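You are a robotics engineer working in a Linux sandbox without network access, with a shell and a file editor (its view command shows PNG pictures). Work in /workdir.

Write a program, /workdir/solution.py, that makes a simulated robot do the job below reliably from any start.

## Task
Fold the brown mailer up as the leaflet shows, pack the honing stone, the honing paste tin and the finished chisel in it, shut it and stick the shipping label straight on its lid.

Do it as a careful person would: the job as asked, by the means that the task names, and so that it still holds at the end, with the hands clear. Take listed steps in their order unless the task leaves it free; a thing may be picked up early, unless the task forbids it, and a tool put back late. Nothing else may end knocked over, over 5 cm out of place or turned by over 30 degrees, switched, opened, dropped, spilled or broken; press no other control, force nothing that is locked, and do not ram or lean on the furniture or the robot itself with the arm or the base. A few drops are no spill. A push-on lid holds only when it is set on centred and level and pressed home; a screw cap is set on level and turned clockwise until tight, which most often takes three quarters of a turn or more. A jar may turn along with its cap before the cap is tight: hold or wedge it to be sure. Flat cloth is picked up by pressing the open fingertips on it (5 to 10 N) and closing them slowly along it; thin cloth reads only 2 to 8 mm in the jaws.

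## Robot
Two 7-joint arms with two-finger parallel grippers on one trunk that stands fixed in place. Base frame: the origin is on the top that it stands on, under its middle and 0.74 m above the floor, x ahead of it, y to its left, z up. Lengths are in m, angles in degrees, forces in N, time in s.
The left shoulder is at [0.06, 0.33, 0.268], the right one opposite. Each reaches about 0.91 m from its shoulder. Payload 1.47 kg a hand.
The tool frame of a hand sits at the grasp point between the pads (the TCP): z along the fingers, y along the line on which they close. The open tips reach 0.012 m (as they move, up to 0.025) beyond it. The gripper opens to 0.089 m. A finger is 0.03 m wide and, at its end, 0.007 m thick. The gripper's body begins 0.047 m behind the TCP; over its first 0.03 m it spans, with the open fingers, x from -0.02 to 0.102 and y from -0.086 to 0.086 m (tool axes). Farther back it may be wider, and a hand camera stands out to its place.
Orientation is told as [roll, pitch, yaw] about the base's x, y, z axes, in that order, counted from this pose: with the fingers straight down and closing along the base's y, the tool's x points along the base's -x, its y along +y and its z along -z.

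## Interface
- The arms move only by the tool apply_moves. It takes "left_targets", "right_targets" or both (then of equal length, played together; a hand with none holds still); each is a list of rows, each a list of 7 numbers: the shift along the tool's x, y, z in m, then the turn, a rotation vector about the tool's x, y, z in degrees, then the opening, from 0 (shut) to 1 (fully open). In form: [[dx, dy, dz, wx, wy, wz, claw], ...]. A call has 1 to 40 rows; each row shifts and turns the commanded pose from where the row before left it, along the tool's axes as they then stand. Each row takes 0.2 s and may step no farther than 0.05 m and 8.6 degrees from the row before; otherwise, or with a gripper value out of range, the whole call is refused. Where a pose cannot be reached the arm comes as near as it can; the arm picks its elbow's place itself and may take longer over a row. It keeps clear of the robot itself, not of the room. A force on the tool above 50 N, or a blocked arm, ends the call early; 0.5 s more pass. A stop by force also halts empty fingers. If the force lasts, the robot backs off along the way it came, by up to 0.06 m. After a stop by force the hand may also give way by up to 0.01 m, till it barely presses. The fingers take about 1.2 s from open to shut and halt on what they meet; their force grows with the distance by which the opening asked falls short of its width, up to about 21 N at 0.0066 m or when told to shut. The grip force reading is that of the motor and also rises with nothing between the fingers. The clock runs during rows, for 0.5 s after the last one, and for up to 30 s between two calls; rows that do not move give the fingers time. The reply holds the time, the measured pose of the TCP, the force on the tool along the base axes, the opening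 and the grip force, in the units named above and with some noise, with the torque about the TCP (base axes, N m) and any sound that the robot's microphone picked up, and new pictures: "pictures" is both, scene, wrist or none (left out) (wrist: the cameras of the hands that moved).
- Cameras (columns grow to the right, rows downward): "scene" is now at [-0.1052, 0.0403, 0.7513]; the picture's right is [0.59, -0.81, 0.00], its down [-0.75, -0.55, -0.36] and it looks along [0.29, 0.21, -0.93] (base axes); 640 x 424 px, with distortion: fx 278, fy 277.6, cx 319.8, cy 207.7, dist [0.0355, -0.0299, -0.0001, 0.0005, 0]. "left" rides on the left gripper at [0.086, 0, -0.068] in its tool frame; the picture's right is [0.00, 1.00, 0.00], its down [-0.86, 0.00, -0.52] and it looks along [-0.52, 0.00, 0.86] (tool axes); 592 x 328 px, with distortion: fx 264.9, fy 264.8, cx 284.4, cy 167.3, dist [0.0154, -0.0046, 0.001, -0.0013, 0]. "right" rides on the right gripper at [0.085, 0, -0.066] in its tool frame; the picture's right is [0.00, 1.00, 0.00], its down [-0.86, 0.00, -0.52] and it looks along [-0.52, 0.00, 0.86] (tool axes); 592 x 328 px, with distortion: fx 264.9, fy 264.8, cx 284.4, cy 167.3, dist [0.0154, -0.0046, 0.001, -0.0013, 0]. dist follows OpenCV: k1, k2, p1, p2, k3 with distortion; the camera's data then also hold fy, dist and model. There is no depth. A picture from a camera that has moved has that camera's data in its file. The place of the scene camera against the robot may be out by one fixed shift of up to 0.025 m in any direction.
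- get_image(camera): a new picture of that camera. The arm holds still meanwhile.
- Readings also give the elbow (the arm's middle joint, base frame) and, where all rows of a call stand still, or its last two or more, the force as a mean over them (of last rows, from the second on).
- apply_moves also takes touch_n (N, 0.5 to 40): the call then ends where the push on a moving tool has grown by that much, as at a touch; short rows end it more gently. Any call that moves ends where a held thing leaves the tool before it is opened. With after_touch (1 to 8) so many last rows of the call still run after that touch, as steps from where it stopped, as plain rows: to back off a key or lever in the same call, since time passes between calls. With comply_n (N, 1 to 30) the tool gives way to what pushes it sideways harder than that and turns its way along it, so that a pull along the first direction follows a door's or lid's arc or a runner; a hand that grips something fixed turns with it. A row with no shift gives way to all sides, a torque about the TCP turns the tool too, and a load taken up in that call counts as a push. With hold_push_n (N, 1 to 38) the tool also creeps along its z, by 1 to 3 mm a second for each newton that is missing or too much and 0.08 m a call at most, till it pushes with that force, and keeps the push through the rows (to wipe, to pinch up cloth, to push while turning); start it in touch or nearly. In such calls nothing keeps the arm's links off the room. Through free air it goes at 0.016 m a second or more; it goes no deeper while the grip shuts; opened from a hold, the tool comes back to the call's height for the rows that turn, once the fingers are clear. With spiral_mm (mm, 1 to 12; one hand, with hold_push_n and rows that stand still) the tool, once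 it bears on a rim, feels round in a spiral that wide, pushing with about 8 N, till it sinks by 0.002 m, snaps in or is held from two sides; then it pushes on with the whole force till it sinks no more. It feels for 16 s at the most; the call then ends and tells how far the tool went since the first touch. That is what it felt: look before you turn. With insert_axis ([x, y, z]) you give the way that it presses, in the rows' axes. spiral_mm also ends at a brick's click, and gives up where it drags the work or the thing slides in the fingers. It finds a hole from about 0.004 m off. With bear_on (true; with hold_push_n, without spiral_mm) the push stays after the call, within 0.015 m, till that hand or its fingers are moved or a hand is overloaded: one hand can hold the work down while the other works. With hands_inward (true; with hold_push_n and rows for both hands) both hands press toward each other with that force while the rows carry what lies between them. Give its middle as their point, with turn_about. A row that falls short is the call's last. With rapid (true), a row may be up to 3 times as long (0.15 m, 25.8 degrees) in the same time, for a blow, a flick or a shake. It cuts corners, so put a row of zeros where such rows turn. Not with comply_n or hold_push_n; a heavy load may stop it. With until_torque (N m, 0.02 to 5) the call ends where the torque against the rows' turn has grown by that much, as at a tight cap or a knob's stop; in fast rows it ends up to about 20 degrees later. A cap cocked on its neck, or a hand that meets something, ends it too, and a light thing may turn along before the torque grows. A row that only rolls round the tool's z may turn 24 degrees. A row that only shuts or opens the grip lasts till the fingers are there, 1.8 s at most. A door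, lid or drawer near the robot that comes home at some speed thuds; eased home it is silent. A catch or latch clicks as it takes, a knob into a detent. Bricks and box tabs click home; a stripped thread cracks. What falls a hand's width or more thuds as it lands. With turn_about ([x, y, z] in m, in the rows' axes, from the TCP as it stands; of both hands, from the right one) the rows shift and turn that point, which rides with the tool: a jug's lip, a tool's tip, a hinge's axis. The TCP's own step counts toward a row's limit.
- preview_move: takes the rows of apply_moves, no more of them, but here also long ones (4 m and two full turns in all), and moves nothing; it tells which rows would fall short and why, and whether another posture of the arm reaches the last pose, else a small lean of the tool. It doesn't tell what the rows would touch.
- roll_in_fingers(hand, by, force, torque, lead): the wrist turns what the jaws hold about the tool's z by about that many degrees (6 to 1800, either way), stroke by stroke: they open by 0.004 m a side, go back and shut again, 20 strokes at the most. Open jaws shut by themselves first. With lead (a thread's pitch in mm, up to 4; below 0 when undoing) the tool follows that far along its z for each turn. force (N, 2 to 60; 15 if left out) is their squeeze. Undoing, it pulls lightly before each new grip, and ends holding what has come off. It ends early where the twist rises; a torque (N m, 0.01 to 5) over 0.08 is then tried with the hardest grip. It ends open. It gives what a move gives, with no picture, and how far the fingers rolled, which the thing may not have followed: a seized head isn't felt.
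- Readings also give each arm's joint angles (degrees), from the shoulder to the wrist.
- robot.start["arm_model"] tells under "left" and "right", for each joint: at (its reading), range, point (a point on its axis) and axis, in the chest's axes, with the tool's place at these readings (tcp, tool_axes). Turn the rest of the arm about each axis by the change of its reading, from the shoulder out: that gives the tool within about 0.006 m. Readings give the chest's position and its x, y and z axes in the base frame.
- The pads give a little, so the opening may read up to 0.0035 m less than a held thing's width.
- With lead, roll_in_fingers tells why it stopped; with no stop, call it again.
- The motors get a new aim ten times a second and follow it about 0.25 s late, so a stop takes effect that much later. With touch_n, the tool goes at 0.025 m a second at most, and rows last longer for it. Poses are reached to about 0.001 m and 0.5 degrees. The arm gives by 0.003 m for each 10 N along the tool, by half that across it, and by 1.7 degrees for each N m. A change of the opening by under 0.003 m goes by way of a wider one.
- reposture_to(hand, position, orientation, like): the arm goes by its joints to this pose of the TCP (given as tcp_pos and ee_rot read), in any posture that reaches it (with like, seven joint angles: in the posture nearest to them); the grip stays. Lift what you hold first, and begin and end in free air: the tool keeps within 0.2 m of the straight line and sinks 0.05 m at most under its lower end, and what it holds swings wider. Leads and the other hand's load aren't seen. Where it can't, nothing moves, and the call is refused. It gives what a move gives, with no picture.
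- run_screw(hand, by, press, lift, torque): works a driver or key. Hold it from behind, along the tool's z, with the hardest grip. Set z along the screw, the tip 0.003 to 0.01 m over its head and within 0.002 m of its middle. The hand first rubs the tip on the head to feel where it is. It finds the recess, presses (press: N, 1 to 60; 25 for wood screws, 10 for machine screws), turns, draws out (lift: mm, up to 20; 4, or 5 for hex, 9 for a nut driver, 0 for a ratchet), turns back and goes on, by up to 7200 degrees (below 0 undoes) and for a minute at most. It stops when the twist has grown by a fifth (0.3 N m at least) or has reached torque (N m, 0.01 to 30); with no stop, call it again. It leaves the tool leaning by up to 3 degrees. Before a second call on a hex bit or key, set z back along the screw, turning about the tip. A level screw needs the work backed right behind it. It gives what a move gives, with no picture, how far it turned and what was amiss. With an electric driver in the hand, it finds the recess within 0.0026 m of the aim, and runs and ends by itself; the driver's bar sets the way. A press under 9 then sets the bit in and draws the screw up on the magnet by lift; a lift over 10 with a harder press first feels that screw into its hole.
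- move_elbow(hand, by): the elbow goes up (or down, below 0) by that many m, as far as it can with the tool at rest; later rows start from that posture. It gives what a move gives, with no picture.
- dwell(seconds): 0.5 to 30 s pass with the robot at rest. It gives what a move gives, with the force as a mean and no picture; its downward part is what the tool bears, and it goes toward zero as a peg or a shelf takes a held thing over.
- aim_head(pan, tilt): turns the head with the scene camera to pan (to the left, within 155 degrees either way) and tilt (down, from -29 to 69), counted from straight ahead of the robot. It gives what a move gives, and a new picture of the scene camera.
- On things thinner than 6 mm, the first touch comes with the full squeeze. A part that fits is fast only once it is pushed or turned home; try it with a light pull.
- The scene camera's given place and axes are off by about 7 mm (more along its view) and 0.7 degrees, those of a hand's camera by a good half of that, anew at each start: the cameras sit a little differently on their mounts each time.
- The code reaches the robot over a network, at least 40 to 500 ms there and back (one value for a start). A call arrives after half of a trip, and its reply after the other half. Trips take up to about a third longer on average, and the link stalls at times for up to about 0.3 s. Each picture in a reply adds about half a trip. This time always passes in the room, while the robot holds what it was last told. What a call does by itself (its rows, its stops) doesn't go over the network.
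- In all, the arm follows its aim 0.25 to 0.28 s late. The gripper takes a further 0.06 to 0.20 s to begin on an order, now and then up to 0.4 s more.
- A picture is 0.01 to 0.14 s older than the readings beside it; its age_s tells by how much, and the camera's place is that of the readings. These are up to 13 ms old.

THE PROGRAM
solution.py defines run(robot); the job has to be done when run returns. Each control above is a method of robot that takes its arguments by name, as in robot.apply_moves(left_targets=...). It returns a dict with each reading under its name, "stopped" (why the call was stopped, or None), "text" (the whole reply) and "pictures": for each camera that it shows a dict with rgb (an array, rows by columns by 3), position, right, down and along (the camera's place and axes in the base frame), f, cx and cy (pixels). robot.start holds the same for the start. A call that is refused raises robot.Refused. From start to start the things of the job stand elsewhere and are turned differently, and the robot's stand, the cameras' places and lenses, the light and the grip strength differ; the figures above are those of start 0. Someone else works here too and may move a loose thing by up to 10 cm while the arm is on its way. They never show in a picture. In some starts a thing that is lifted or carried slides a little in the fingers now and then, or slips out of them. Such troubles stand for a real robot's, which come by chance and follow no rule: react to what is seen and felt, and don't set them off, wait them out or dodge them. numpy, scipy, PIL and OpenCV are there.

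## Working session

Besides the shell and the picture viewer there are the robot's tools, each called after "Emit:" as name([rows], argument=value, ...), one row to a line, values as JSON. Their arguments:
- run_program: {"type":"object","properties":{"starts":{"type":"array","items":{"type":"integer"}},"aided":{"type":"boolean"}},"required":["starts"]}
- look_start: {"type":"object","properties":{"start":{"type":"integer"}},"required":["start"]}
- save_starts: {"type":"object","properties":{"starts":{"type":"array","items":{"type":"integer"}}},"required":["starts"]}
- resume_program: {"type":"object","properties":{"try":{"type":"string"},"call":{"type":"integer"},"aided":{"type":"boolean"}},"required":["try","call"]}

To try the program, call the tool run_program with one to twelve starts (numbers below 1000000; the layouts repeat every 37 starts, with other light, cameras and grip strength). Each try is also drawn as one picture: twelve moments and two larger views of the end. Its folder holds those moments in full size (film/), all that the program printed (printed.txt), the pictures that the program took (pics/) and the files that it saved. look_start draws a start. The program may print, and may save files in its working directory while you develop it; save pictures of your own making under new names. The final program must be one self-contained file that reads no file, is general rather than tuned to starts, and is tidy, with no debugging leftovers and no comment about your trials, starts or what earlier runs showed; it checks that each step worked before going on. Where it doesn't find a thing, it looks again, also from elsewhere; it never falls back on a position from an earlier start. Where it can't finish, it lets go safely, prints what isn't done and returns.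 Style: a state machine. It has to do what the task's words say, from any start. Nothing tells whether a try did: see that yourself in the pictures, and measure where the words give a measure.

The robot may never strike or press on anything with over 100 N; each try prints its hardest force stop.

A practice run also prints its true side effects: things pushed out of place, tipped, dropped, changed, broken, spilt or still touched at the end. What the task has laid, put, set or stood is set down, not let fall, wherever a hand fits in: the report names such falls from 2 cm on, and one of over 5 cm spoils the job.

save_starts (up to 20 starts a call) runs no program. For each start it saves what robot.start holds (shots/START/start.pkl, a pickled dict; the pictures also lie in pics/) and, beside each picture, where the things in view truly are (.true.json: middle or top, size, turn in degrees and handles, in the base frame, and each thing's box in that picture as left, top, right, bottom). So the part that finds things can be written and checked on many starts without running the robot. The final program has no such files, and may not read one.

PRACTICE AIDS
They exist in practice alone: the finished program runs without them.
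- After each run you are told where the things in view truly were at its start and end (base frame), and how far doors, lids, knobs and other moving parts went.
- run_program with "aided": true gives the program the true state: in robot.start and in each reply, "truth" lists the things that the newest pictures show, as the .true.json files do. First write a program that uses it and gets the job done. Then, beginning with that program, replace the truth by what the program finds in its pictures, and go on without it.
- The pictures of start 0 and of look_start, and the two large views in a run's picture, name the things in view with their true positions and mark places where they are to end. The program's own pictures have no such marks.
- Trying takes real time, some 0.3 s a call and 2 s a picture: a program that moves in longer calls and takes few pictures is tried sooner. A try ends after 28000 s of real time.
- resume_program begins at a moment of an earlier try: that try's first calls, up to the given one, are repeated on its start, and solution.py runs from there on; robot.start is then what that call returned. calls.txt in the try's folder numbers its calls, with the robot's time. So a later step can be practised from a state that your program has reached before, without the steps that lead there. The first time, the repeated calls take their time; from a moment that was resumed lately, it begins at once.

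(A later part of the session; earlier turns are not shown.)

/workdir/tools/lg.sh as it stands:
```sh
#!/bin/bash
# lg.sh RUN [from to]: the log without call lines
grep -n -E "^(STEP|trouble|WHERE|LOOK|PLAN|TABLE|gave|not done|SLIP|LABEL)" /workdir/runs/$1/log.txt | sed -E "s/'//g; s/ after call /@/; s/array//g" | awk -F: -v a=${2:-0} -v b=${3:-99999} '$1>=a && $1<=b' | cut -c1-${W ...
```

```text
truly, parts that move: brown mailer right front ear turns from 90 (shut) to 0 (open) degrees: -0 at the start, -75.7 to 166.5 on the way, 89.5 at the end; brown mailer right inner wall turns from 90 (shut) to 0 (open) degrees: 0 at the start, 0 to 108.6 on the way, 94 at the end; brown mailer right wall top turns from 90 (shut) to 0 (open) degrees: 0 at the start, -0.6 to 99.2 on the way, 85.4 at the end; brown mailer right outer wall turns from 90 (shut) to 0 (open) degrees: 0 at the start, -0.1 to 90.4 on the way, 89.6 at the end; brown mailer right back ear turns from 90 (shut) to 0 (open) degrees: 0 at the start, -2.6 to 168.5 on the way, 89.7 at the end; brown mailer front wall turns from 90 (shut) to 0 (open) degrees: 0 at the start, 0 to 163 on the way, 90.5 at the end; brown mailer back wall turns from 90 (shut) to 0 (open) degrees: -0 at the start, -1.2 to 137.3 on the way, 90 at the end; brown mailer right lid wing turns from 90 (shut) to 0 (open) degrees: 0 at the start, 0 to 157 on the way, 89.1 at the end
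calls 578 cpu 219 trouble: the label was not where it had been

start 136: the program ran to its end; ended at 1044 s after 562 calls; force stops 0; side effects: none; picture: runs/075_start136/film.png
truly, at the start (base frame, m): brown mailer middle [0.23, -0.133, 0.002], turned 100.0 degrees; honing stone middle [0.045, -0.576, 0.009], turned 164.0 degrees; brown mailer inside top [0.226, -0.134, 0.003], turned 100.0 degrees; honing paste tin middle [0.308, -0.552, 0.009], turned -30.0 degrees; finished chisel middle [0.257, -0.409, 0.01], turned -160.0 degrees; shipping label middle [0.235, 0.24, 0.075], turned 71.0 degrees; brown mailer right front ear middle [0.299, 0.013, 0.002], turned to -0.0 degrees (shut 90.0, open 0.0); brown mailer front wall middle [0.322, -0.118, 0.002], turned to 0.0 degrees (shut 90.0, open 0.0); maple dowel middle [0.137, -0.922, 0.033], turned 90.0 degrees; maple dowel middle [0.137, -0.964, 0.033], turned 90.0 degrees; brown mailer right outer wall middle [0.207, 0.005, 0.002], turned to 0.0 degrees (shut 90.0, open 0.0); brown mailer right wall top middle [0.201, 0.039, 0.002], turned to 0.0 degrees (shut 90.0, open 0.0); brown mailer left front ear middle [0.342, -0.249, 0.002], turned to -0.0 degrees (shut 90.0, open 0.0); brown mailer right inner wall middle [0.195, 0.073, 0.002], turned to 0.0 degrees (shut 90.0, open 0.0); maple dowel middle [0.137, -1.006, 0.033], turned 90.0 degrees; dowel rack middle [0.137, -0.985, 0.011], turned 90.0 degrees
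truly, at the end (base frame, m): shipping label middle [0.272, -0.021, 0.064], turned 118.0 degrees; brown mailer left wall top middle [0.333, -0.135, 0.065], turned to 83.7 degrees (shut 90.0, open 0.0); brown mailer left lid wing middle [0.329, -0.129, 0.039], turned to 89.1 degrees (shut 90.0, open 0.0); brown mailer left outer wall middle [0.335, -0.138, 0.033], turned to 89.6 degrees (shut 90.0, open 0.0); brown mailer left inner wall middle [0.332, -0.132, 0.034], turned to 95.6 degrees (shut 90.0, open 0.0); brown mailer right wall top middle [0.235, 0.051, 0.065], turned to 84.1 degrees (shut 90.0, open 0.0); brown mailer front wall middle [0.339, -0.014, 0.033], turned to 89.8 degrees (shut 90.0, open 0.0); brown mailer right front ear middle [0.266, 0.067, 0.032], turned to 89.5 degrees (shut 90.0, open 0.0); brown mailer tuck flap middle [0.336, -0.015, 0.032], turned to 88.0 degrees (shut 90.0, open 0.0); brown mailer lid middle [0.284, -0.043, 0.062], turned to 91.6 degrees (shut 90.0, open 0.0); brown mailer right lid wing middle [0.238, 0.043, 0.039], turned to 89.1 degrees (shut 90.0, open 0.0); brown mailer right inner wall middle [0.237, 0.047, 0.034], turned to 95.3 degrees (shut 90.0, open 0.0); brown mailer right outer wall middle [0.234, 0.054, 0.033], turned to 89.6 degrees (shut 90.0, open 0.0); brown mailer back wall middle [0.23, -0.071, 0.033], turned to 90.7 degrees (shut 90.0, open 0.0); label feeder middle [0.204, 0.251, 0.038], turned 71.0 degrees
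truly, parts that move: brown mailer right front ear turns from 90 (shut) to 0 (open) degrees: -0 at the start, -71.7 to 165.5 on the way, 89.5 at the end; brown mailer front wall turns from 90 (shut) to 0 (open) degrees: 0 at the start, 0 to 162.2 on the way, 89.8 at the end; brown mailer right outer wall turns from 90 (shut) to 0 (open) degrees: 0 at the start, -0.3 to 90.4 on the way, 89.6 at the end; brown mailer right wall top turns from 90 (shut) to 0 (open) degrees: 0 at the start, -0.7 to 99.1 on the way, 84.1 at the end; brown mailer left front ear turns from 90 (shut) to 0 (open) degrees: -0 at the start, -71.7 to 166.1 on the way, 89.5 at the end; brown mailer right inner wall turns from 90 (shut) to 0 (open) degrees: 0 at the start, 0 to 108.8 on the way, 95.3 at the end; brown mailer left inner wall turns from 90 (shut) to 0 (open) degrees: 0 at the start, 0 to 107.5 on the way, 95.6 at the end; brown mailer left outer wall turns from 90 (shut) to 0 (open) degrees: 0 at the start, 0 to 90.4 on the way, 89.6 at the end
calls 562 cpu 217

start 73: the program ran to its end; ended at 1048 s after 516 calls; force stops 0; side effects: none; picture: runs/075_start73/film.png
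truly, at the start (base frame, m): brown mailer middle [0.25, 0.219, 0.002], turned 98.0 degrees; honing stone middle [0.126, -0.239, 0.009], turned -173.0 degrees; brown mailer inside top [0.246, 0.219, 0.003], turned 98.0 degrees; honing paste tin middle [0.272, -0.244, 0.009], turned -44.0 degrees; finished chisel middle [0.223, -0.117, 0.01], turned 161.0 degrees; shipping label middle [0.079, 0.496, 0.075], turned 51.0 degrees; brown mailer left front ear middle [0.36, 0.102, 0.002], turned to -0.0 degrees (shut 90.0, open 0.0); brown mailer left inner wall middle [0.281, 0.012, 0.002], turned to 0.0 degrees (shut 90.0, open 0.0); brown mailer left wall top middle [0.276, 0.046, 0.002], turned to 0.0 degrees (shut 90.0, open 0.0); brown mailer left outer wall middle [0.271, 0.081, 0.002], turned to 0.0 degrees (shut 90.0, open 0.0); brown mailer front wall middle [0.342, 0.233, 0.002], turned to 0.0 degrees (shut 90.0, open 0.0); brown mailer right front ear middle [0.321, 0.364, 0.002], turned to -0.0 degrees (shut 90.0, open 0.0); brown mailer left back ear middle [0.179, 0.075, 0.002], turned to 0.0 degrees (shut 90.0, open 0.0); brown mailer right outer wall middle [0.229, 0.358, 0.002], turned to 0.0 degrees (shut 90.0, open 0.0); brown mailer back wall middle [0.158, 0.206, 0.002], turned to -0.0 degrees (shut 90.0, open 0.0)
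truly, at the end (base frame, m): brown mailer middle [0.305, 0.041, 0.002], turned 110.0 degrees; honing stone middle [0.058, -0.222, 0.009], turned -172.0 degrees; brown mailer inside top [0.301, 0.04, 0.003], turned 110.0 degrees; honing paste tin middle [0.272, -0.244, 0.009], turned -44.0 degrees; finished chisel middle [0.223, -0.117, 0.01], turned 161.0 degrees; shipping label middle [0.079, 0.496, 0.075], turned 51.0 degrees; brown mailer left lid wing middle [0.27, -0.076, 0.129], turned to 85.8 degrees (shut 90.0, open 0.0); brown mailer left wall top middle [0.34, -0.058, 0.065], turned to 85.3 degrees (shut 90.0, open 0.0); brown mailer tuck flap middle [0.205, 0.005, 0.198], turned to 49.3 degrees (shut 90.0, open 0.0); brown mailer left outer wall middle [0.342, -0.061, 0.033], turned to 89.6 degrees (shut 90.0, open 0.0); brown mailer left inner wall middle [0.339, -0.054, 0.034], turned to 94.0 degrees (shut 90.0, open 0.0); brown mailer left back ear middle [0.305, -0.07, 0.034], turned to 89.6 degrees (shut 90.0, open 0.0); brown mailer lid middle [0.217, 0.01, 0.119], turned to -18.9 degrees (shut 90.0, open 0.0); brown mailer right wall top middle [0.269, 0.14, 0.065], turned to 84.9 degrees (shut 90.0, open 0.0); brown mailer right lid wing middle [0.204, 0.11, 0.129], turned to 85.7 degrees (shut 90.0, open 0.0); brown mailer right outer wall middle [0.268, 0.144, 0.033], turned to 89.6 degrees (shut 90.0, open 0.0)
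truly, parts that move: brown mailer left front ear turns from 90 (shut) to 0 (open) degrees: -0 at the start, -69.5 to 164.5 on the way, 89.6 at the end; brown mailer left inner wall turns from 90 (shut) to 0 (open) degrees: 0 at the start, 0 to 108.9 on the way, 94 at the end; brown mailer left wall top turns from 90 (shut) to 0 (open) degrees: 0 at the start, -0.6 to 98.7 on the way, 85.3 at the end; brown mailer left outer wall turns from 90 (shut) to 0 (open) degrees: 0 at the start, -0.1 to 90.4 on the way, 89.6 at the end; brown mailer front wall turns from 90 (shut) to 0 (open) degrees: 0 at the start, 0 to 161.6 on the way, 91.1 at the end; brown mailer right front ear turns from 90 (shut) to 0 (open) degrees: -0 at the start, -69.5 to 166.3 on the way, 89.6 at the end; brown mailer left back ear turns from 90 (shut) to 0 (open) degrees: 0 at the start, -2.4 to 170.7 on the way, 89.6 at the end; brown mailer right outer wall turns from 90 (shut) to 0 (open) degrees: 0 at the start, 0 to 90.4 on the way, 89.6 at the end
calls 516 cpu 225 trouble: the mailer has moved under the holding hand | trouble: a move ended early: out of reach | trouble: a move ended early: out of reach | trouble: no hand gets at an item | trouble: a move ended early: out of reach | gave up at the step: pack honing stone | not done: packing the honing stone | not done: packing the honing paste tin | not done: packing the finished chisel | not done: shutting

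start 44: the program ran to its end; ended at 885 s after 545 calls; force stops 0; side effects: none; picture: runs/075_start44/film.png
truly, at the start (base frame, m): brown mailer middle [0.294, 0.174, 0.002], turned 77.0 degrees; honing stone middle [0.323, -0.214, 0.009], turned 35.0 degrees; brown mailer inside top [0.29, 0.175, 0.003], turned 77.0 degrees; honing paste tin middle [0.111, -0.108, 0.009], turned -160.0 degrees; finished chisel middle [0.354, -0.066, 0.01], turned -153.0 degrees; brown mailer right front ear middle [0.413, 0.282, 0.002], turned to -0.0 degrees (shut 90.0, open 0.0); brown mailer right wall top middle [0.333, 0.344, 0.002], turned to 0.0 degrees (shut 90.0, open 0.0); brown mailer right outer wall middle [0.325, 0.311, 0.002], turned to 0.0 degrees (shut 90.0, open 0.0); brown mailer right inner wall middle [0.341, 0.378, 0.002], turned to 0.0 degrees (shut 90.0, open 0.0); brown mailer front wall middle [0.384, 0.153, 0.002], turned to 0.0 degrees (shut 90.0, open 0.0); brown mailer left front ear middle [0.353, 0.024, 0.002], turned to -0.0 degrees (shut 90.0, open 0.0); brown mailer right back ear middle [0.234, 0.324, 0.002], turned to 0.0 degrees (shut 90.0, open 0.0); brown mailer left wall top middle [0.254, 0.004, 0.002], turned to 0.0 degrees (shut 90.0, open 0.0); brown mailer left inner wall middle [0.246, -0.03, 0.002], turned to 0.0 degrees (shut 90.0, open 0.0); brown mailer left outer wall middle [0.262, 0.038, 0.002], turned to 0.0 degrees (shut 90.0, open 0.0); brown mailer back wall middle [0.203, 0.195, 0.002], turned to -0.0 degrees (shut 90.0, open 0.0)
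truly, at the end (base frame, m): shipping label middle [0.394, 0.152, 0.064], turned 91.0 degrees; brown mailer left wall top middle [0.4, 0.02, 0.065], turned to 81.6 degrees (shut 90.0, open 0.0); brown mailer right wall top middle [0.397, 0.23, 0.065], turned to 83.4 degrees (shut 90.0, open 0.0); brown mailer left lid wing middle [0.395, 0.027, 0.039], turned to 89.1 degrees (shut 90.0, open 0.0); brown mailer right lid wing middle [0.392, 0.222, 0.039], turned to 89.1 degrees (shut 90.0, open 0.0); brown mailer left outer wall middle [0.4, 0.016, 0.033], turned to 89.6 degrees (shut 90.0, open 0.0); brown mailer left inner wall middle [0.4, 0.024, 0.035], turned to 97.6 degrees (shut 90.0, open 0.0); brown mailer right outer wall middle [0.397, 0.233, 0.033], turned to 89.6 degrees (shut 90.0, open 0.0); brown mailer right inner wall middle [0.397, 0.226, 0.034], turned to 95.9 degrees (shut 90.0, open 0.0); brown mailer lid middle [0.394, 0.125, 0.062], turned to 95.1 degrees (shut 90.0, open 0.0); brown mailer front wall middle [0.461, 0.126, 0.033], turned to 88.4 degrees (shut 90.0, open 0.0); brown mailer tuck flap middle [0.455, 0.126, 0.032], turned to 84.0 degrees (shut 90.0, open 0.0); brown mailer back wall middle [0.335, 0.124, 0.033], turned to 87.1 degrees (shut 90.0, open 0.0)
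truly, parts that move: brown mailer right front ear turns from 90 (shut) to 0 (open) degrees: -0 at the start, -59.5 to 165.9 on the way, 89.5 at the end; brown mailer right wall top turns from 90 (shut) to 0 (open) degrees: 0 at the start, 0 to 91.8 on the way, 83.4 at the end; brown mailer right outer wall turns from 90 (shut) to 0 (open) degrees: 0 at the start, 0 to 90.4 on the way, 89.6 at the end; brown mailer right inner wall turns from 90 (shut) to 0 (open) degrees: 0 at the start, 0 to 109 on the way, 95.9 at the end; brown mailer front wall turns from 90 (shut) to 0 (open) degrees: 0 at the start, 0 to 159.4 on the way, 88.4 at the end; brown mailer left front ear turns from 90 (shut) to 0 (open) degrees: -0 at the start, -59.5 to 166.1 on the way, 89.5 at the end; brown mailer right back ear turns from 90 (shut) to 0 (open) degrees: 0 at the start, -1 to 165.2 on the way, 89.5 at the end; brown mailer left wall top turns from 90 (shut) to 0 (open) degrees: 0 at the start, -0.6 to 91.3 on the way, 81.6 at the end
calls 545 cpu 176

start 40: the program ran to its end; ended at 1006 s after 637 calls; force stops 1, the hardest at 50 N; side effects: none; picture: runs/075_start40/film.png
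truly, at the start (base frame, m): brown mailer middle [0.298, 0.2, 0.002], turned 95.0 degrees; honing stone middle [0.33, -0.101, 0.009], turned -177.0 degrees; brown mailer inside top [0.294, 0.2, 0.003], turned 95.0 degrees; honing paste tin middle [0.323, -0.171, 0.009], turned 98.0 degrees; finished chisel middle [0.429, -0.107, 0.01], turned 90.0 degrees; brown mailer right front ear middle [0.377, 0.34, 0.002], turned to -0.0 degrees (shut 90.0, open 0.0); brown mailer left front ear middle [0.402, 0.077, 0.002], turned to -0.0 degrees (shut 90.0, open 0.0); brown mailer front wall middle [0.391, 0.209, 0.002], turned to 0.0 degrees (shut 90.0, open 0.0); brown mailer left inner wall middle [0.318, -0.008, 0.002], turned to 0.0 degrees (shut 90.0, open 0.0); brown mailer left wall top middle [0.315, 0.026, 0.002], turned to 0.0 degrees (shut 90.0, open 0.0); brown mailer right wall top middle [0.282, 0.374, 0.002], turned to 0.0 degrees (shut 90.0, open 0.0); brown mailer right outer wall middle [0.285, 0.339, 0.002], turned to 0.0 degrees (shut 90.0, open 0.0); brown mailer left outer wall middle [0.311, 0.061, 0.002], turned to 0.0 degrees (shut 90.0, open 0.0); brown mailer left back ear middle [0.219, 0.06, 0.002], turned to 0.0 degrees (shut 90.0, open 0.0); brown mailer right back ear middle [0.194, 0.323, 0.002], turned to 0.0 degrees (shut 90.0, open 0.0); label feeder middle [0.171, 0.555, 0.038], turned 125.0 degrees
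truly, at the end (base frame, m): shipping label middle [0.392, 0.188, 0.064], turned 91.0 degrees; brown mailer left wall top middle [0.398, 0.057, 0.065], turned to 83.7 degrees (shut 90.0, open 0.0); brown mailer right wall top middle [0.393, 0.268, 0.065], turned to 90.7 degrees (shut 90.0, open 0.0); brown mailer left front ear middle [0.433, 0.058, 0.033], turned to 89.5 degrees (shut 90.0, open 0.0); brown mailer right front ear middle [0.428, 0.268, 0.033], turned to 89.5 degrees (shut 90.0, open 0.0); brown mailer left lid wing middle [0.392, 0.065, 0.039], turned to 89.1 degrees (shut 90.0, open 0.0); brown mailer left outer wall middle [0.398, 0.054, 0.033], turned to 89.6 degrees (shut 90.0, open 0.0); brown mailer left inner wall middle [0.398, 0.061, 0.034], turned to 95.6 degrees (shut 90.0, open 0.0); brown mailer right lid wing middle [0.387, 0.26, 0.039], turned to 89.0 degrees (shut 90.0, open 0.0); brown mailer right outer wall middle [0.393, 0.271, 0.033], turned to 89.5 degrees (shut 90.0, open 0.0); brown mailer right inner wall middle [0.393, 0.264, 0.033], turned to 88.7 degrees (shut 90.0, open 0.0); brown mailer lid middle [0.389, 0.162, 0.062], turned to 96.3 degrees (shut 90.0, open 0.0); brown mailer front wall middle [0.458, 0.164, 0.033], turned to 87.0 degrees (shut 90.0, open 0.0); brown mailer tuck flap middle [0.451, 0.164, 0.032], turned to 82.7 degrees (shut 90.0, open 0.0); brown mailer back wall middle [0.332, 0.161, 0.033], turned to 85.9 degrees (shut 90.0, open 0.0)
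truly, parts that move: brown mailer right front ear turns from 90 (shut) to 0 (open) degrees: -0 at the start, -74.9 to 165.5 on the way, 89.5 at the end; brown mailer left front ear turns from 90 (shut) to 0 (open) degrees: -0 at the start, -74.9 to 165.3 on the way, 89.5 at the end; brown mailer front wall turns from 90 (shut) to 0 (open) degrees: 0 at the start, 0 to 161 on the way, 87 at the end; brown mailer left inner wall turns from 90 (shut) to 0 (open) degrees: 0 at the start, 0 to 108.9 on the way, 95.6 at the end; brown mailer left wall top turns from 90 (shut) to 0 (open) degrees: 0 at the start, -0.7 to 99 on the way, 83.7 at the end; brown mailer right wall top turns from 90 (shut) to 0 (open) degrees: 0 at the start, -0.1 to 98.9 on the way, 90.7 at the end; brown mailer right outer wall turns from 90 (shut) to 0 (open) degrees: 0 at the start, 0 to 90.4 on the way, 89.5 at the end; brown mailer left outer wall turns from 90 (shut) to 0 (open) degrees: 0 at the start, -0.1 to 90.4 on the way, 89.6 at the end
calls 637 cpu 208 trouble: a move ended early: stopped in row 4 (left hand): the force o | trouble: the mailer has tipped over backward | trouble: the mailer has tipped over backward

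start 47: the program ran to its end; ended at 882 s after 524 calls; force stops 0; side effects: none; picture: runs/075_start47/film.png
truly, at the start (base frame, m): brown mailer middle [0.243, 0.021, 0.002], turned 116.0 degrees; honing stone middle [0.327, -0.312, 0.009], turned -96.0 degrees; brown mailer inside top [0.239, 0.019, 0.003], turned 116.0 degrees; finished chisel middle [0.404, -0.328, 0.01], turned 83.0 degrees; shipping label middle [0.311, 0.383, 0.075], turned 70.0 degrees; brown mailer left front ear middle [0.383, -0.058, 0.002], turned to -0.0 degrees (shut 90.0, open 0.0); brown mailer front wall middle [0.326, 0.062, 0.002], turned to 0.0 degrees (shut 90.0, open 0.0); brown mailer left outer wall middle [0.304, -0.105, 0.002], turned to 0.0 degrees (shut 90.0, open 0.0); brown mailer left wall top middle [0.319, -0.136, 0.002], turned to 0.0 degrees (shut 90.0, open 0.0); brown mailer left inner wall middle [0.334, -0.167, 0.002], turned to 0.0 degrees (shut 90.0, open 0.0); brown mailer right front ear middle [0.267, 0.18, 0.002], turned to -0.0 degrees (shut 90.0, open 0.0); brown mailer left back ear middle [0.218, -0.138, 0.002], turned to 0.0 degrees (shut 90.0, open 0.0); brown mailer back wall middle [0.159, -0.02, 0.002], turned to -0.0 degrees (shut 90.0, open 0.0); brown mailer right outer wall middle [0.181, 0.147, 0.002], turned to 0.0 degrees (shut 90.0, open 0.0)
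truly, at the end (base frame, m): shipping label middle [0.39, 0.151, 0.064], turned 85.0 degrees; brown mailer right wall top middle [0.402, 0.231, 0.065], turned to 86.2 degrees (shut 90.0, open 0.0); brown mailer left wall top middle [0.382, 0.021, 0.065], turned to 84.0 degrees (shut 90.0, open 0.0); brown mailer right lid wing middle [0.397, 0.223, 0.039], turned to 89.1 degrees (shut 90.0, open 0.0); brown mailer right outer wall middle [0.402, 0.234, 0.033], turned to 89.6 degrees (shut 90.0, open 0.0); brown mailer right inner wall middle [0.402, 0.227, 0.034], turned to 93.1 degrees (shut 90.0, open 0.0); brown mailer left lid wing middle [0.379, 0.029, 0.039], turned to 89.1 degrees (shut 90.0, open 0.0); brown mailer left outer wall middle [0.382, 0.018, 0.033], turned to 89.6 degrees (shut 90.0, open 0.0); brown mailer left inner wall middle [0.383, 0.025, 0.034], turned to 95.3 degrees (shut 90.0, open 0.0); brown mailer lid middle [0.388, 0.126, 0.062], turned to 94.9 degrees (shut 90.0, open 0.0); brown mailer front wall middle [0.454, 0.12, 0.033], turned to 89.4 degrees (shut 90.0, open 0.0); brown mailer tuck flap middle [0.449, 0.12, 0.032], turned to 84.2 degrees (shut 90.0, open 0.0); brown mailer back wall middle [0.329, 0.132, 0.033], turned to 87.3 degrees (shut 90.0, open 0.0); label feeder middle [0.28, 0.395, 0.038], turned 70.0 degrees
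truly, parts that move: brown mailer left front ear turns from 90 (shut) to 0 (open) degrees: -0 at the start, -70.6 to 165.1 on the way, 89.5 at the end; brown mailer front wall turns from 90 (shut) to 0 (open) degrees: 0 at the start, 0 to 162 on the way, 89.4 at the end; brown mailer left outer wall turns from 90 (shut) to 0 (open) degrees: 0 at the start, -0.5 to 90.4 on the way, 89.6 at the end; brown mailer left wall top turns from 90 (shut) to 0 (open) degrees: 0 at the start, -0.6 to 98.1 on the way, 84 at the end; brown mailer left inner wall turns from 90 (shut) to 0 (open) degrees: 0 at the start, 0 to 109 on the way, 95.3 at the end; brown mailer right front ear turns from 90 (shut) to 0 (open) degrees: -0 at the start, -70.6 to 164.5 on the way, 89.5 at the end; brown mailer left back ear turns from 90 (shut) to 0 (open) degrees: 0 at the start, -3.3 to 168.2 on the way, 89.5 at the end; brown mailer back wall turns from 90 (shut) to 0 (open) degrees: -0 at the start, -0 to 138.1 on the way, 87.3 at the end
calls 524 cpu 161

start 53: the program ran to its end; ended at 875 s after 538 calls; force stops 0; side effects: none; picture: runs/075_start53/film.png
truly, at the start (base frame, m): brown mailer middle [0.249, -0.149, 0.002], turned 86.0 degrees; honing stone middle [0.156, -0.584, 0.009], turned 15.0 degrees; brown mailer inside top [0.245, -0.148, 0.003], turned 86.0 degrees; honing paste tin middle [0.318, -0.548, 0.009], turned 5.0 degrees; finished chisel middle [0.296, -0.443, 0.01], turned 173.0 degrees; shipping label middle [0.115, 0.171, 0.075], turned 118.0 degrees; brown mailer right front ear middle [0.35, -0.024, 0.002], turned to -0.0 degrees (shut 90.0, open 0.0); brown mailer front wall middle [0.341, -0.156, 0.002], turned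 to 0.0 degrees (shut 90.0, open 0.0); brown mailer right outer wall middle [0.259, -0.009, 0.002], turned to 0.0 degrees (shut 90.0, open 0.0); brown mailer right wall top middle [0.262, 0.026, 0.002], turned to 0.0 degrees (shut 90.0, open 0.0); brown mailer right inner wall middle [0.265, 0.06, 0.002], turned to 0.0 degrees (shut 90.0, open 0.0); brown mailer right back ear middle [0.167, -0.01, 0.002], turned to 0.0 degrees (shut 90.0, open 0.0); brown mailer left front ear middle [0.33, -0.288, 0.002], turned to -0.0 degrees (shut 90.0, open 0.0); brown mailer back wall middle [0.156, -0.142, 0.002], turned to -0.0 degrees (shut 90.0, open 0.0); maple dowel middle [0.187, -0.972, 0.033], turned 90.0 degrees; brown mailer left outer wall middle [0.238, -0.288, 0.002], turned to 0.0 degrees (shut 90.0, open 0.0)
truly, at the end (base frame, m): shipping label middle [0.327, -0.013, 0.064], turned 109.0 degrees; brown mailer left wall top middle [0.369, -0.136, 0.065], turned to 81.4 degrees (shut 90.0, open 0.0); brown mailer right wall top middle [0.3, 0.063, 0.065], turned to 84.4 degrees (shut 90.0, open 0.0); brown mailer left lid wing middle [0.365, -0.129, 0.039], turned to 89.1 degrees (shut 90.0, open 0.0); brown mailer left outer wall middle [0.37, -0.139, 0.033], turned to 89.6 degrees (shut 90.0, open 0.0); brown mailer left inner wall middle [0.367, -0.132, 0.035], turned to 97.9 degrees (shut 90.0, open 0.0); brown mailer right front ear middle [0.333, 0.074, 0.032], turned to 89.5 degrees (shut 90.0, open 0.0); brown mailer right lid wing middle [0.302, 0.056, 0.039], turned to 89.1 degrees (shut 90.0, open 0.0); brown mailer lid middle [0.334, -0.037, 0.062], turned to 91.4 degrees (shut 90.0, open 0.0); brown mailer front wall middle [0.393, -0.016,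 0.033], turned to 89.1 degrees (shut 90.0, open 0.0); brown mailer right inner wall middle [0.302, 0.06, 0.034], turned to 94.9 degrees (shut 90.0, open 0.0); brown mailer right outer wall middle [0.299, 0.066, 0.033], turned to 89.6 degrees (shut 90.0, open 0.0); brown mailer tuck flap middle [0.39, -0.017, 0.032], turned to 88.2 degrees (shut 90.0, open 0.0); brown mailer back wall middle [0.277, -0.056, 0.033], turned to 90.8 degrees (shut 90.0, open 0.0); label feeder middle [0.086, 0.156, 0.038], turned 118.0 degrees
truly, parts that move: brown mailer right front ear turns from 90 (shut) to 0 (open) degrees: -0 at the start, -61.7 to 167.7 on the way, 89.5 at the end; brown mailer front wall turns from 90 (shut) to 0 (open) degrees: 0 at the start, 0 to 159.9 on the way, 89.1 at the end; brown mailer right outer wall turns from 90 (shut) to 0 (open) degrees: 0 at the start, -0.1 to 90.4 on the way, 89.6 at the end; brown mailer right wall top turns from 90 (shut) to 0 (open) degrees: 0 at the start, -0.6 to 98.8 on the way, 84.4 at the end; brown mailer right inner wall turns from 90 (shut) to 0 (open) degrees: 0 at the start, 0 to 108.5 on the way, 94.9 at the end; brown mailer right back ear turns from 90 (shut) to 0 (open) degrees: 0 at the start, -3.7 to 169 on the way, 89.7 at the end; brown mailer left front ear turns from 90 (shut) to 0 (open) degrees: -0 at the start, -61.7 to 165.6 on the way, 89.5 at the end; brown mailer back wall turns from 90 (shut) to 0 (open) degrees: -0 at the start, -0.2 to 138.5 on the way, 90.8 at the end
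calls 538 cpu 182

start 64: the program ran to its end; ended at 1081 s after 608 calls; force stops 0; side effects: none; picture: runs/075_start64/film.png
truly, at the start (base frame, m): brown mailer middle [0.238, 0.027, 0.002], turned 60.0 degrees; honing stone middle [0.307, -0.355, 0.009], turned 30.0 degrees; brown mailer inside top [0.234, 0.029, 0.003], turned 60.0 degrees; honing paste tin middle [0.345, -0.457, 0.009], turned -137.0 degrees; finished chisel middle [0.214, -0.214, 0.01], turned -177.0 degrees; shipping label middle [0.319, 0.382, 0.075], turned 60.0 degrees; brown mailer right front ear middle [0.384, 0.095, 0.002], turned to -0.0 degrees (shut 90.0, open 0.0); brown mailer front wall middle [0.318, -0.02, 0.002], turned to 0.0 degrees (shut 90.0, open 0.0); brown mailer right outer wall middle [0.308, 0.148, 0.002], turned to 0.0 degrees (shut 90.0, open 0.0); brown mailer right wall top middle [0.325, 0.178, 0.002], turned to 0.0 degrees (shut 90.0, open 0.0); brown mailer right inner wall middle [0.343, 0.208, 0.002], turned to 0.0 degrees (shut 90.0, open 0.0); brown mailer left front ear middle [0.251, -0.134, 0.002], turned to -0.0 degrees (shut 90.0, open 0.0); brown mailer right back ear middle [0.225, 0.187, 0.002], turned to 0.0 degrees (shut 90.0, open 0.0); brown mailer back wall middle [0.157, 0.073, 0.002], turned to -0.0 degrees (shut 90.0, open 0.0); brown mailer left outer wall middle [0.168, -0.095, 0.002], turned to 0.0 degrees (shut 90.0, open 0.0)
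truly, at the end (base frame, m): shipping label middle [0.353, 0.187, 0.064], turned 91.0 degrees; brown mailer left wall top middle [0.361, 0.056, 0.065], turned to 84.5 degrees (shut 90.0, open 0.0); brown mailer right wall top middle [0.356, 0.266, 0.065], turned to 83.5 degrees (shut 90.0, open 0.0); brown mailer left lid wing middle [0.356, 0.064, 0.039], turned to 89.1 degrees (shut 90.0, open 0.0); brown mailer right lid wing middle [0.352, 0.258, 0.039], turned to 89.1 degrees (shut 90.0, open 0.0); brown mailer left outer wall middle [0.361, 0.053, 0.033], turned to 89.6 degrees (shut 90.0, open 0.0); brown mailer left inner wall middle [0.36, 0.06, 0.034], turned to 94.8 degrees (shut 90.0, open 0.0); brown mailer right outer wall middle [0.356, 0.27, 0.033], turned to 89.6 degrees (shut 90.0, open 0.0); brown mailer right inner wall middle [0.356, 0.263, 0.034], turned to 95.8 degrees (shut 90.0, open 0.0); brown mailer lid middle [0.354, 0.161, 0.062], turned to 94.4 degrees (shut 90.0, open 0.0); brown mailer front wall middle [0.42, 0.162, 0.033], turned to 89.8 degrees (shut 90.0, open 0.0); brown mailer tuck flap middle [0.415, 0.162, 0.032], turned to 84.8 degrees (shut 90.0, open 0.0); label feeder middle [0.29, 0.398, 0.038], turned 60.0 degrees; brown mailer back wall middle [0.296, 0.16, 0.033], turned to 87.8 degrees (shut 90.0, open 0.0)
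truly, parts that move: brown mailer right front ear turns from 90 (shut) to 0 (open) degrees: -0 at the start, -70.8 to 164.7 on the way, 89.5 at the end; brown mailer front wall turns from 90 (shut) to 0 (open) degrees: 0 at the start, 0 to 162.1 on the way, 89.8 at the end; brown mailer right outer wall turns from 90 (shut) to 0 (open) degrees: 0 at the start, 0 to 90.4 on the way, 89.6 at the end; brown mailer right wall top turns from 90 (shut) to 0 (open) degrees: 0 at the start, -0.7 to 97 on the way, 83.5 at the end; brown mailer right inner wall turns from 90 (shut) to 0 (open) degrees: 0 at the start, 0 to 108.5 on the way, 95.8 at the end; brown mailer left front ear turns from 90 (shut) to 0 (open) degrees: -0 at the start, -70.8 to 165.8 on the way, 89.5 at the end; brown mailer right back ear turns from 90 (shut) to 0 (open) degrees: 0 at the start, -2.4 to 165.6 on the way, 89.5 at the end; brown mailer back wall turns from 90 (shut) to 0 (open) degrees: -0 at the start, -0 to 137.1 on the way, 87.8 at the end
calls 608 cpu 174

start 106: the program ran to its end; ended at 888 s after 546 calls; force stops 0; side effects: none; picture: runs/075_start106/film.png
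truly, at the start (base frame, m): brown mailer middle [0.201, -0.188, 0.002], turned 80.0 degrees; honing stone middle [0.267, -0.618, 0.009], turned -14.0 degrees; brown mailer inside top [0.197, -0.188, 0.003], turned 80.0 degrees; honing paste tin middle [0.163, -0.519, 0.009], turned 65.0 degrees; finished chisel middle [0.086, -0.628, 0.01], turned 91.0 degrees; shipping label middle [0.109, 0.138, 0.075], turned 94.0 degrees; brown mailer right front ear middle [0.315, -0.074, 0.002], turned to -0.0 degrees (shut 90.0, open 0.0); brown mailer front wall middle [0.293, -0.205, 0.002], turned to 0.0 degrees (shut 90.0, open 0.0); brown mailer right wall top middle [0.232, -0.016, 0.002], turned to 0.0 degrees (shut 90.0, open 0.0); brown mailer right outer wall middle [0.226, -0.051, 0.002], turned to 0.0 degrees (shut 90.0, open 0.0); brown mailer right inner wall middle [0.238, 0.018, 0.002], turned to 0.0 degrees (shut 90.0, open 0.0); maple dowel middle [0.137, -1.022, 0.033], turned 90.0 degrees; brown mailer right back ear middle [0.134, -0.042, 0.002], turned to 0.0 degrees (shut 90.0, open 0.0); brown mailer left front ear middle [0.268, -0.335, 0.002], turned to -0.0 degrees (shut 90.0, open 0.0); maple dowel middle [0.137, -1.064, 0.033], turned 90.0 degrees; brown mailer back wall middle [0.11, -0.172, 0.002], turned to -0.0 degrees (shut 90.0, open 0.0)
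truly, at the end (base frame, m): shipping label middle [0.274, -0.02, 0.064], turned 118.0 degrees; brown mailer left wall top middle [0.339, -0.132, 0.065], turned to 83.7 degrees (shut 90.0, open 0.0); brown mailer left lid wing middle [0.332, -0.127, 0.039], turned to 89.1 degrees (shut 90.0, open 0.0); brown mailer left outer wall middle [0.34, -0.135, 0.033], turned to 89.6 degrees (shut 90.0, open 0.0); brown mailer left inner wall middle [0.337, -0.129, 0.034], turned to 95.6 degrees (shut 90.0, open 0.0); brown mailer right wall top middle [0.238, 0.053, 0.065], turned to 84.3 degrees (shut 90.0, open 0.0); brown mailer front wall middle [0.343, -0.01, 0.033], turned to 88.6 degrees (shut 90.0, open 0.0); brown mailer right front ear middle [0.269, 0.069, 0.032], turned to 89.5 degrees (shut 90.0, open 0.0); brown mailer tuck flap middle [0.339, -0.012, 0.032], turned to 85.3 degrees (shut 90.0, open 0.0); brown mailer lid middle [0.285, -0.042, 0.062], turned to 94.0 degrees (shut 90.0, open 0.0); brown mailer right lid wing middle [0.239, 0.044, 0.039], turned to 89.1 degrees (shut 90.0, open 0.0); brown mailer right inner wall middle [0.24, 0.049, 0.034], turned to 95.0 degrees (shut 90.0, open 0.0); brown mailer right outer wall middle [0.236, 0.055, 0.033], turned to 89.6 degrees (shut 90.0, open 0.0); brown mailer back wall middle [0.234, -0.07, 0.033], turned to 88.2 degrees (shut 90.0, open 0.0); label feeder middle [0.076, 0.136, 0.038], turned 94.0 degrees
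truly, parts that move: brown mailer right front ear turns from 90 (shut) to 0 (open) degrees: -0 at the start, -60.3 to 165.2 on the way, 89.5 at the end; brown mailer front wall turns from 90 (shut) to 0 (open) degrees: 0 at the start, 0 to 159.6 on the way, 88.6 at the end; brown mailer right wall top turns from 90 (shut) to 0 (open) degrees: 0 at the start, -0.6 to 98.8 on the way, 84.3 at the end; brown mailer right outer wall turns from 90 (shut) to 0 (open) degrees: 0 at the start, -0.7 to 90.5 on the way, 89.6 at the end; brown mailer right inner wall turns from 90 (shut) to 0 (open) degrees: 0 at the start, 0 to 108.5 on the way, 95 at the end; brown mailer right back ear turns from 90 (shut) to 0 (open) degrees: 0 at the start, -3.9 to 166.6 on the way, 89.5 at the end; brown mailer left front ear turns from 90 (shut) to 0 (open) degrees: -0 at the start, -60.3 to 165.7 on the way, 89.5 at the end; brown mailer back wall turns from 90 (shut) to 0 (open) degrees: -0 at the start, -1.2 to 138.5 on the way, 88.2 at the end
calls 546 cpu 204

start 72: the program ran to its end; ended at 1023 s after 641 calls; force stops 0; side effects: none; picture: runs/075_start72/film.png
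truly, at the start (base frame, m): brown mailer middle [0.25, 0.04, 0.002], turned 93.0 degrees; honing stone middle [0.122, -0.199, 0.009], turned 148.0 degrees; brown mailer inside top [0.246, 0.04, 0.003], turned 93.0 degrees; honing paste tin middle [0.177, -0.296, 0.009], turned 143.0 degrees; finished chisel middle [0.231, -0.425, 0.01], turned -38.0 degrees; shipping label middle [0.285, 0.388, 0.075], turned 76.0 degrees; brown mailer left inner wall middle [0.262, -0.169, 0.002], turned to 0.0 degrees (shut 90.0, open 0.0); brown mailer front wall middle [0.343, 0.045, 0.002], turned to 0.0 degrees (shut 90.0, open 0.0); brown mailer left front ear middle [0.349, -0.087, 0.002], turned to -0.0 degrees (shut 90.0, open 0.0); brown mailer left wall top middle [0.26, -0.135, 0.002], turned to 0.0 degrees (shut 90.0, open 0.0); brown mailer left outer wall middle [0.258, -0.1, 0.002], turned to 0.0 degrees (shut 90.0, open 0.0); brown mailer right front ear middle [0.335, 0.177, 0.002], turned to -0.0 degrees (shut 90.0, open 0.0); brown mailer right outer wall middle [0.243, 0.18, 0.002], turned to 0.0 degrees (shut 90.0, open 0.0); brown mailer left back ear middle [0.166, -0.097, 0.002], turned to 0.0 degrees (shut 90.0, open 0.0); brown mailer back wall middle [0.157, 0.035, 0.002], turned to -0.0 degrees (shut 90.0, open 0.0); brown mailer right wall top middle [0.241, 0.214, 0.002], turned to 0.0 degrees (shut 90.0, open 0.0)
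truly, at the end (base frame, m): shipping label middle [0.363, 0.187, 0.064], turned 90.0 degrees; brown mailer left wall top middle [0.366, 0.056, 0.065], turned to 84.8 degrees (shut 90.0, open 0.0); brown mailer right wall top middle [0.365, 0.267, 0.065], turned to 86.0 degrees (shut 90.0, open 0.0); brown mailer right lid wing middle [0.362, 0.259, 0.039], turned to 89.1 degrees (shut 90.0, open 0.0); brown mailer left lid wing middle [0.363, 0.064, 0.039], turned to 89.1 degrees (shut 90.0, open 0.0); brown mailer right outer wall middle [0.365, 0.27, 0.033], turned to 89.6 degrees (shut 90.0, open 0.0); brown mailer left outer wall middle [0.367, 0.053, 0.033], turned to 89.6 degrees (shut 90.0, open 0.0); brown mailer left inner wall middle [0.366, 0.06, 0.034], turned to 94.5 degrees (shut 90.0, open 0.0); brown mailer right inner wall middle [0.365, 0.263, 0.034], turned to 93.3 degrees (shut 90.0, open 0.0); brown mailer lid middle [0.362, 0.162, 0.062], turned to 93.6 degrees (shut 90.0, open 0.0); brown mailer front wall middle [0.427, 0.162, 0.033], turned to 91.0 degrees (shut 90.0, open 0.0); brown mailer tuck flap middle [0.423, 0.162, 0.032], turned to 85.8 degrees (shut 90.0, open 0.0); label feeder middle [0.253, 0.396, 0.038], turned 76.0 degrees; brown mailer back wall middle [0.303, 0.161, 0.033], turned to 88.6 degrees (shut 90.0, open 0.0)
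truly, parts that move: brown mailer left inner wall turns from 90 (shut) to 0 (open) degrees: 0 at the start, -0.1 to 107.9 on the way, 94.5 at the end; brown mailer front wall turns from 90 (shut) to 0 (open) degrees: 0 at the start, 0 to 160.1 on the way, 91 at the end; brown mailer left front ear turns from 90 (shut) to 0 (open) degrees: -0 at the start, -61.9 to 165.5 on the way, 89.5 at the end; brown mailer left wall top turns from 90 (shut) to 0 (open) degrees: 0 at the start, -0.2 to 99.4 on the way, 84.8 at the end; brown mailer left outer wall turns from 90 (shut) to 0 (open) degrees: 0 at the start, 0 to 90.4 on the way, 89.6 at the end; brown mailer right front ear turns from 90 (shut) to 0 (open) degrees: -0 at the start, -61.9 to 165.7 on the way, 89.6 at the end; brown mailer right outer wall turns from 90 (shut) to 0 (open) degrees: 0 at the start, -0.1 to 90.4 on the way, 89.6 at the end; brown mailer left back ear turns from 90 (shut) to 0 (open) degrees: 0 at the start, -1.1 to 171.3 on the way, 89.5 at the end
calls 641 cpu 210 trouble: a move ended early: stopped (right hand): the held thing left
```

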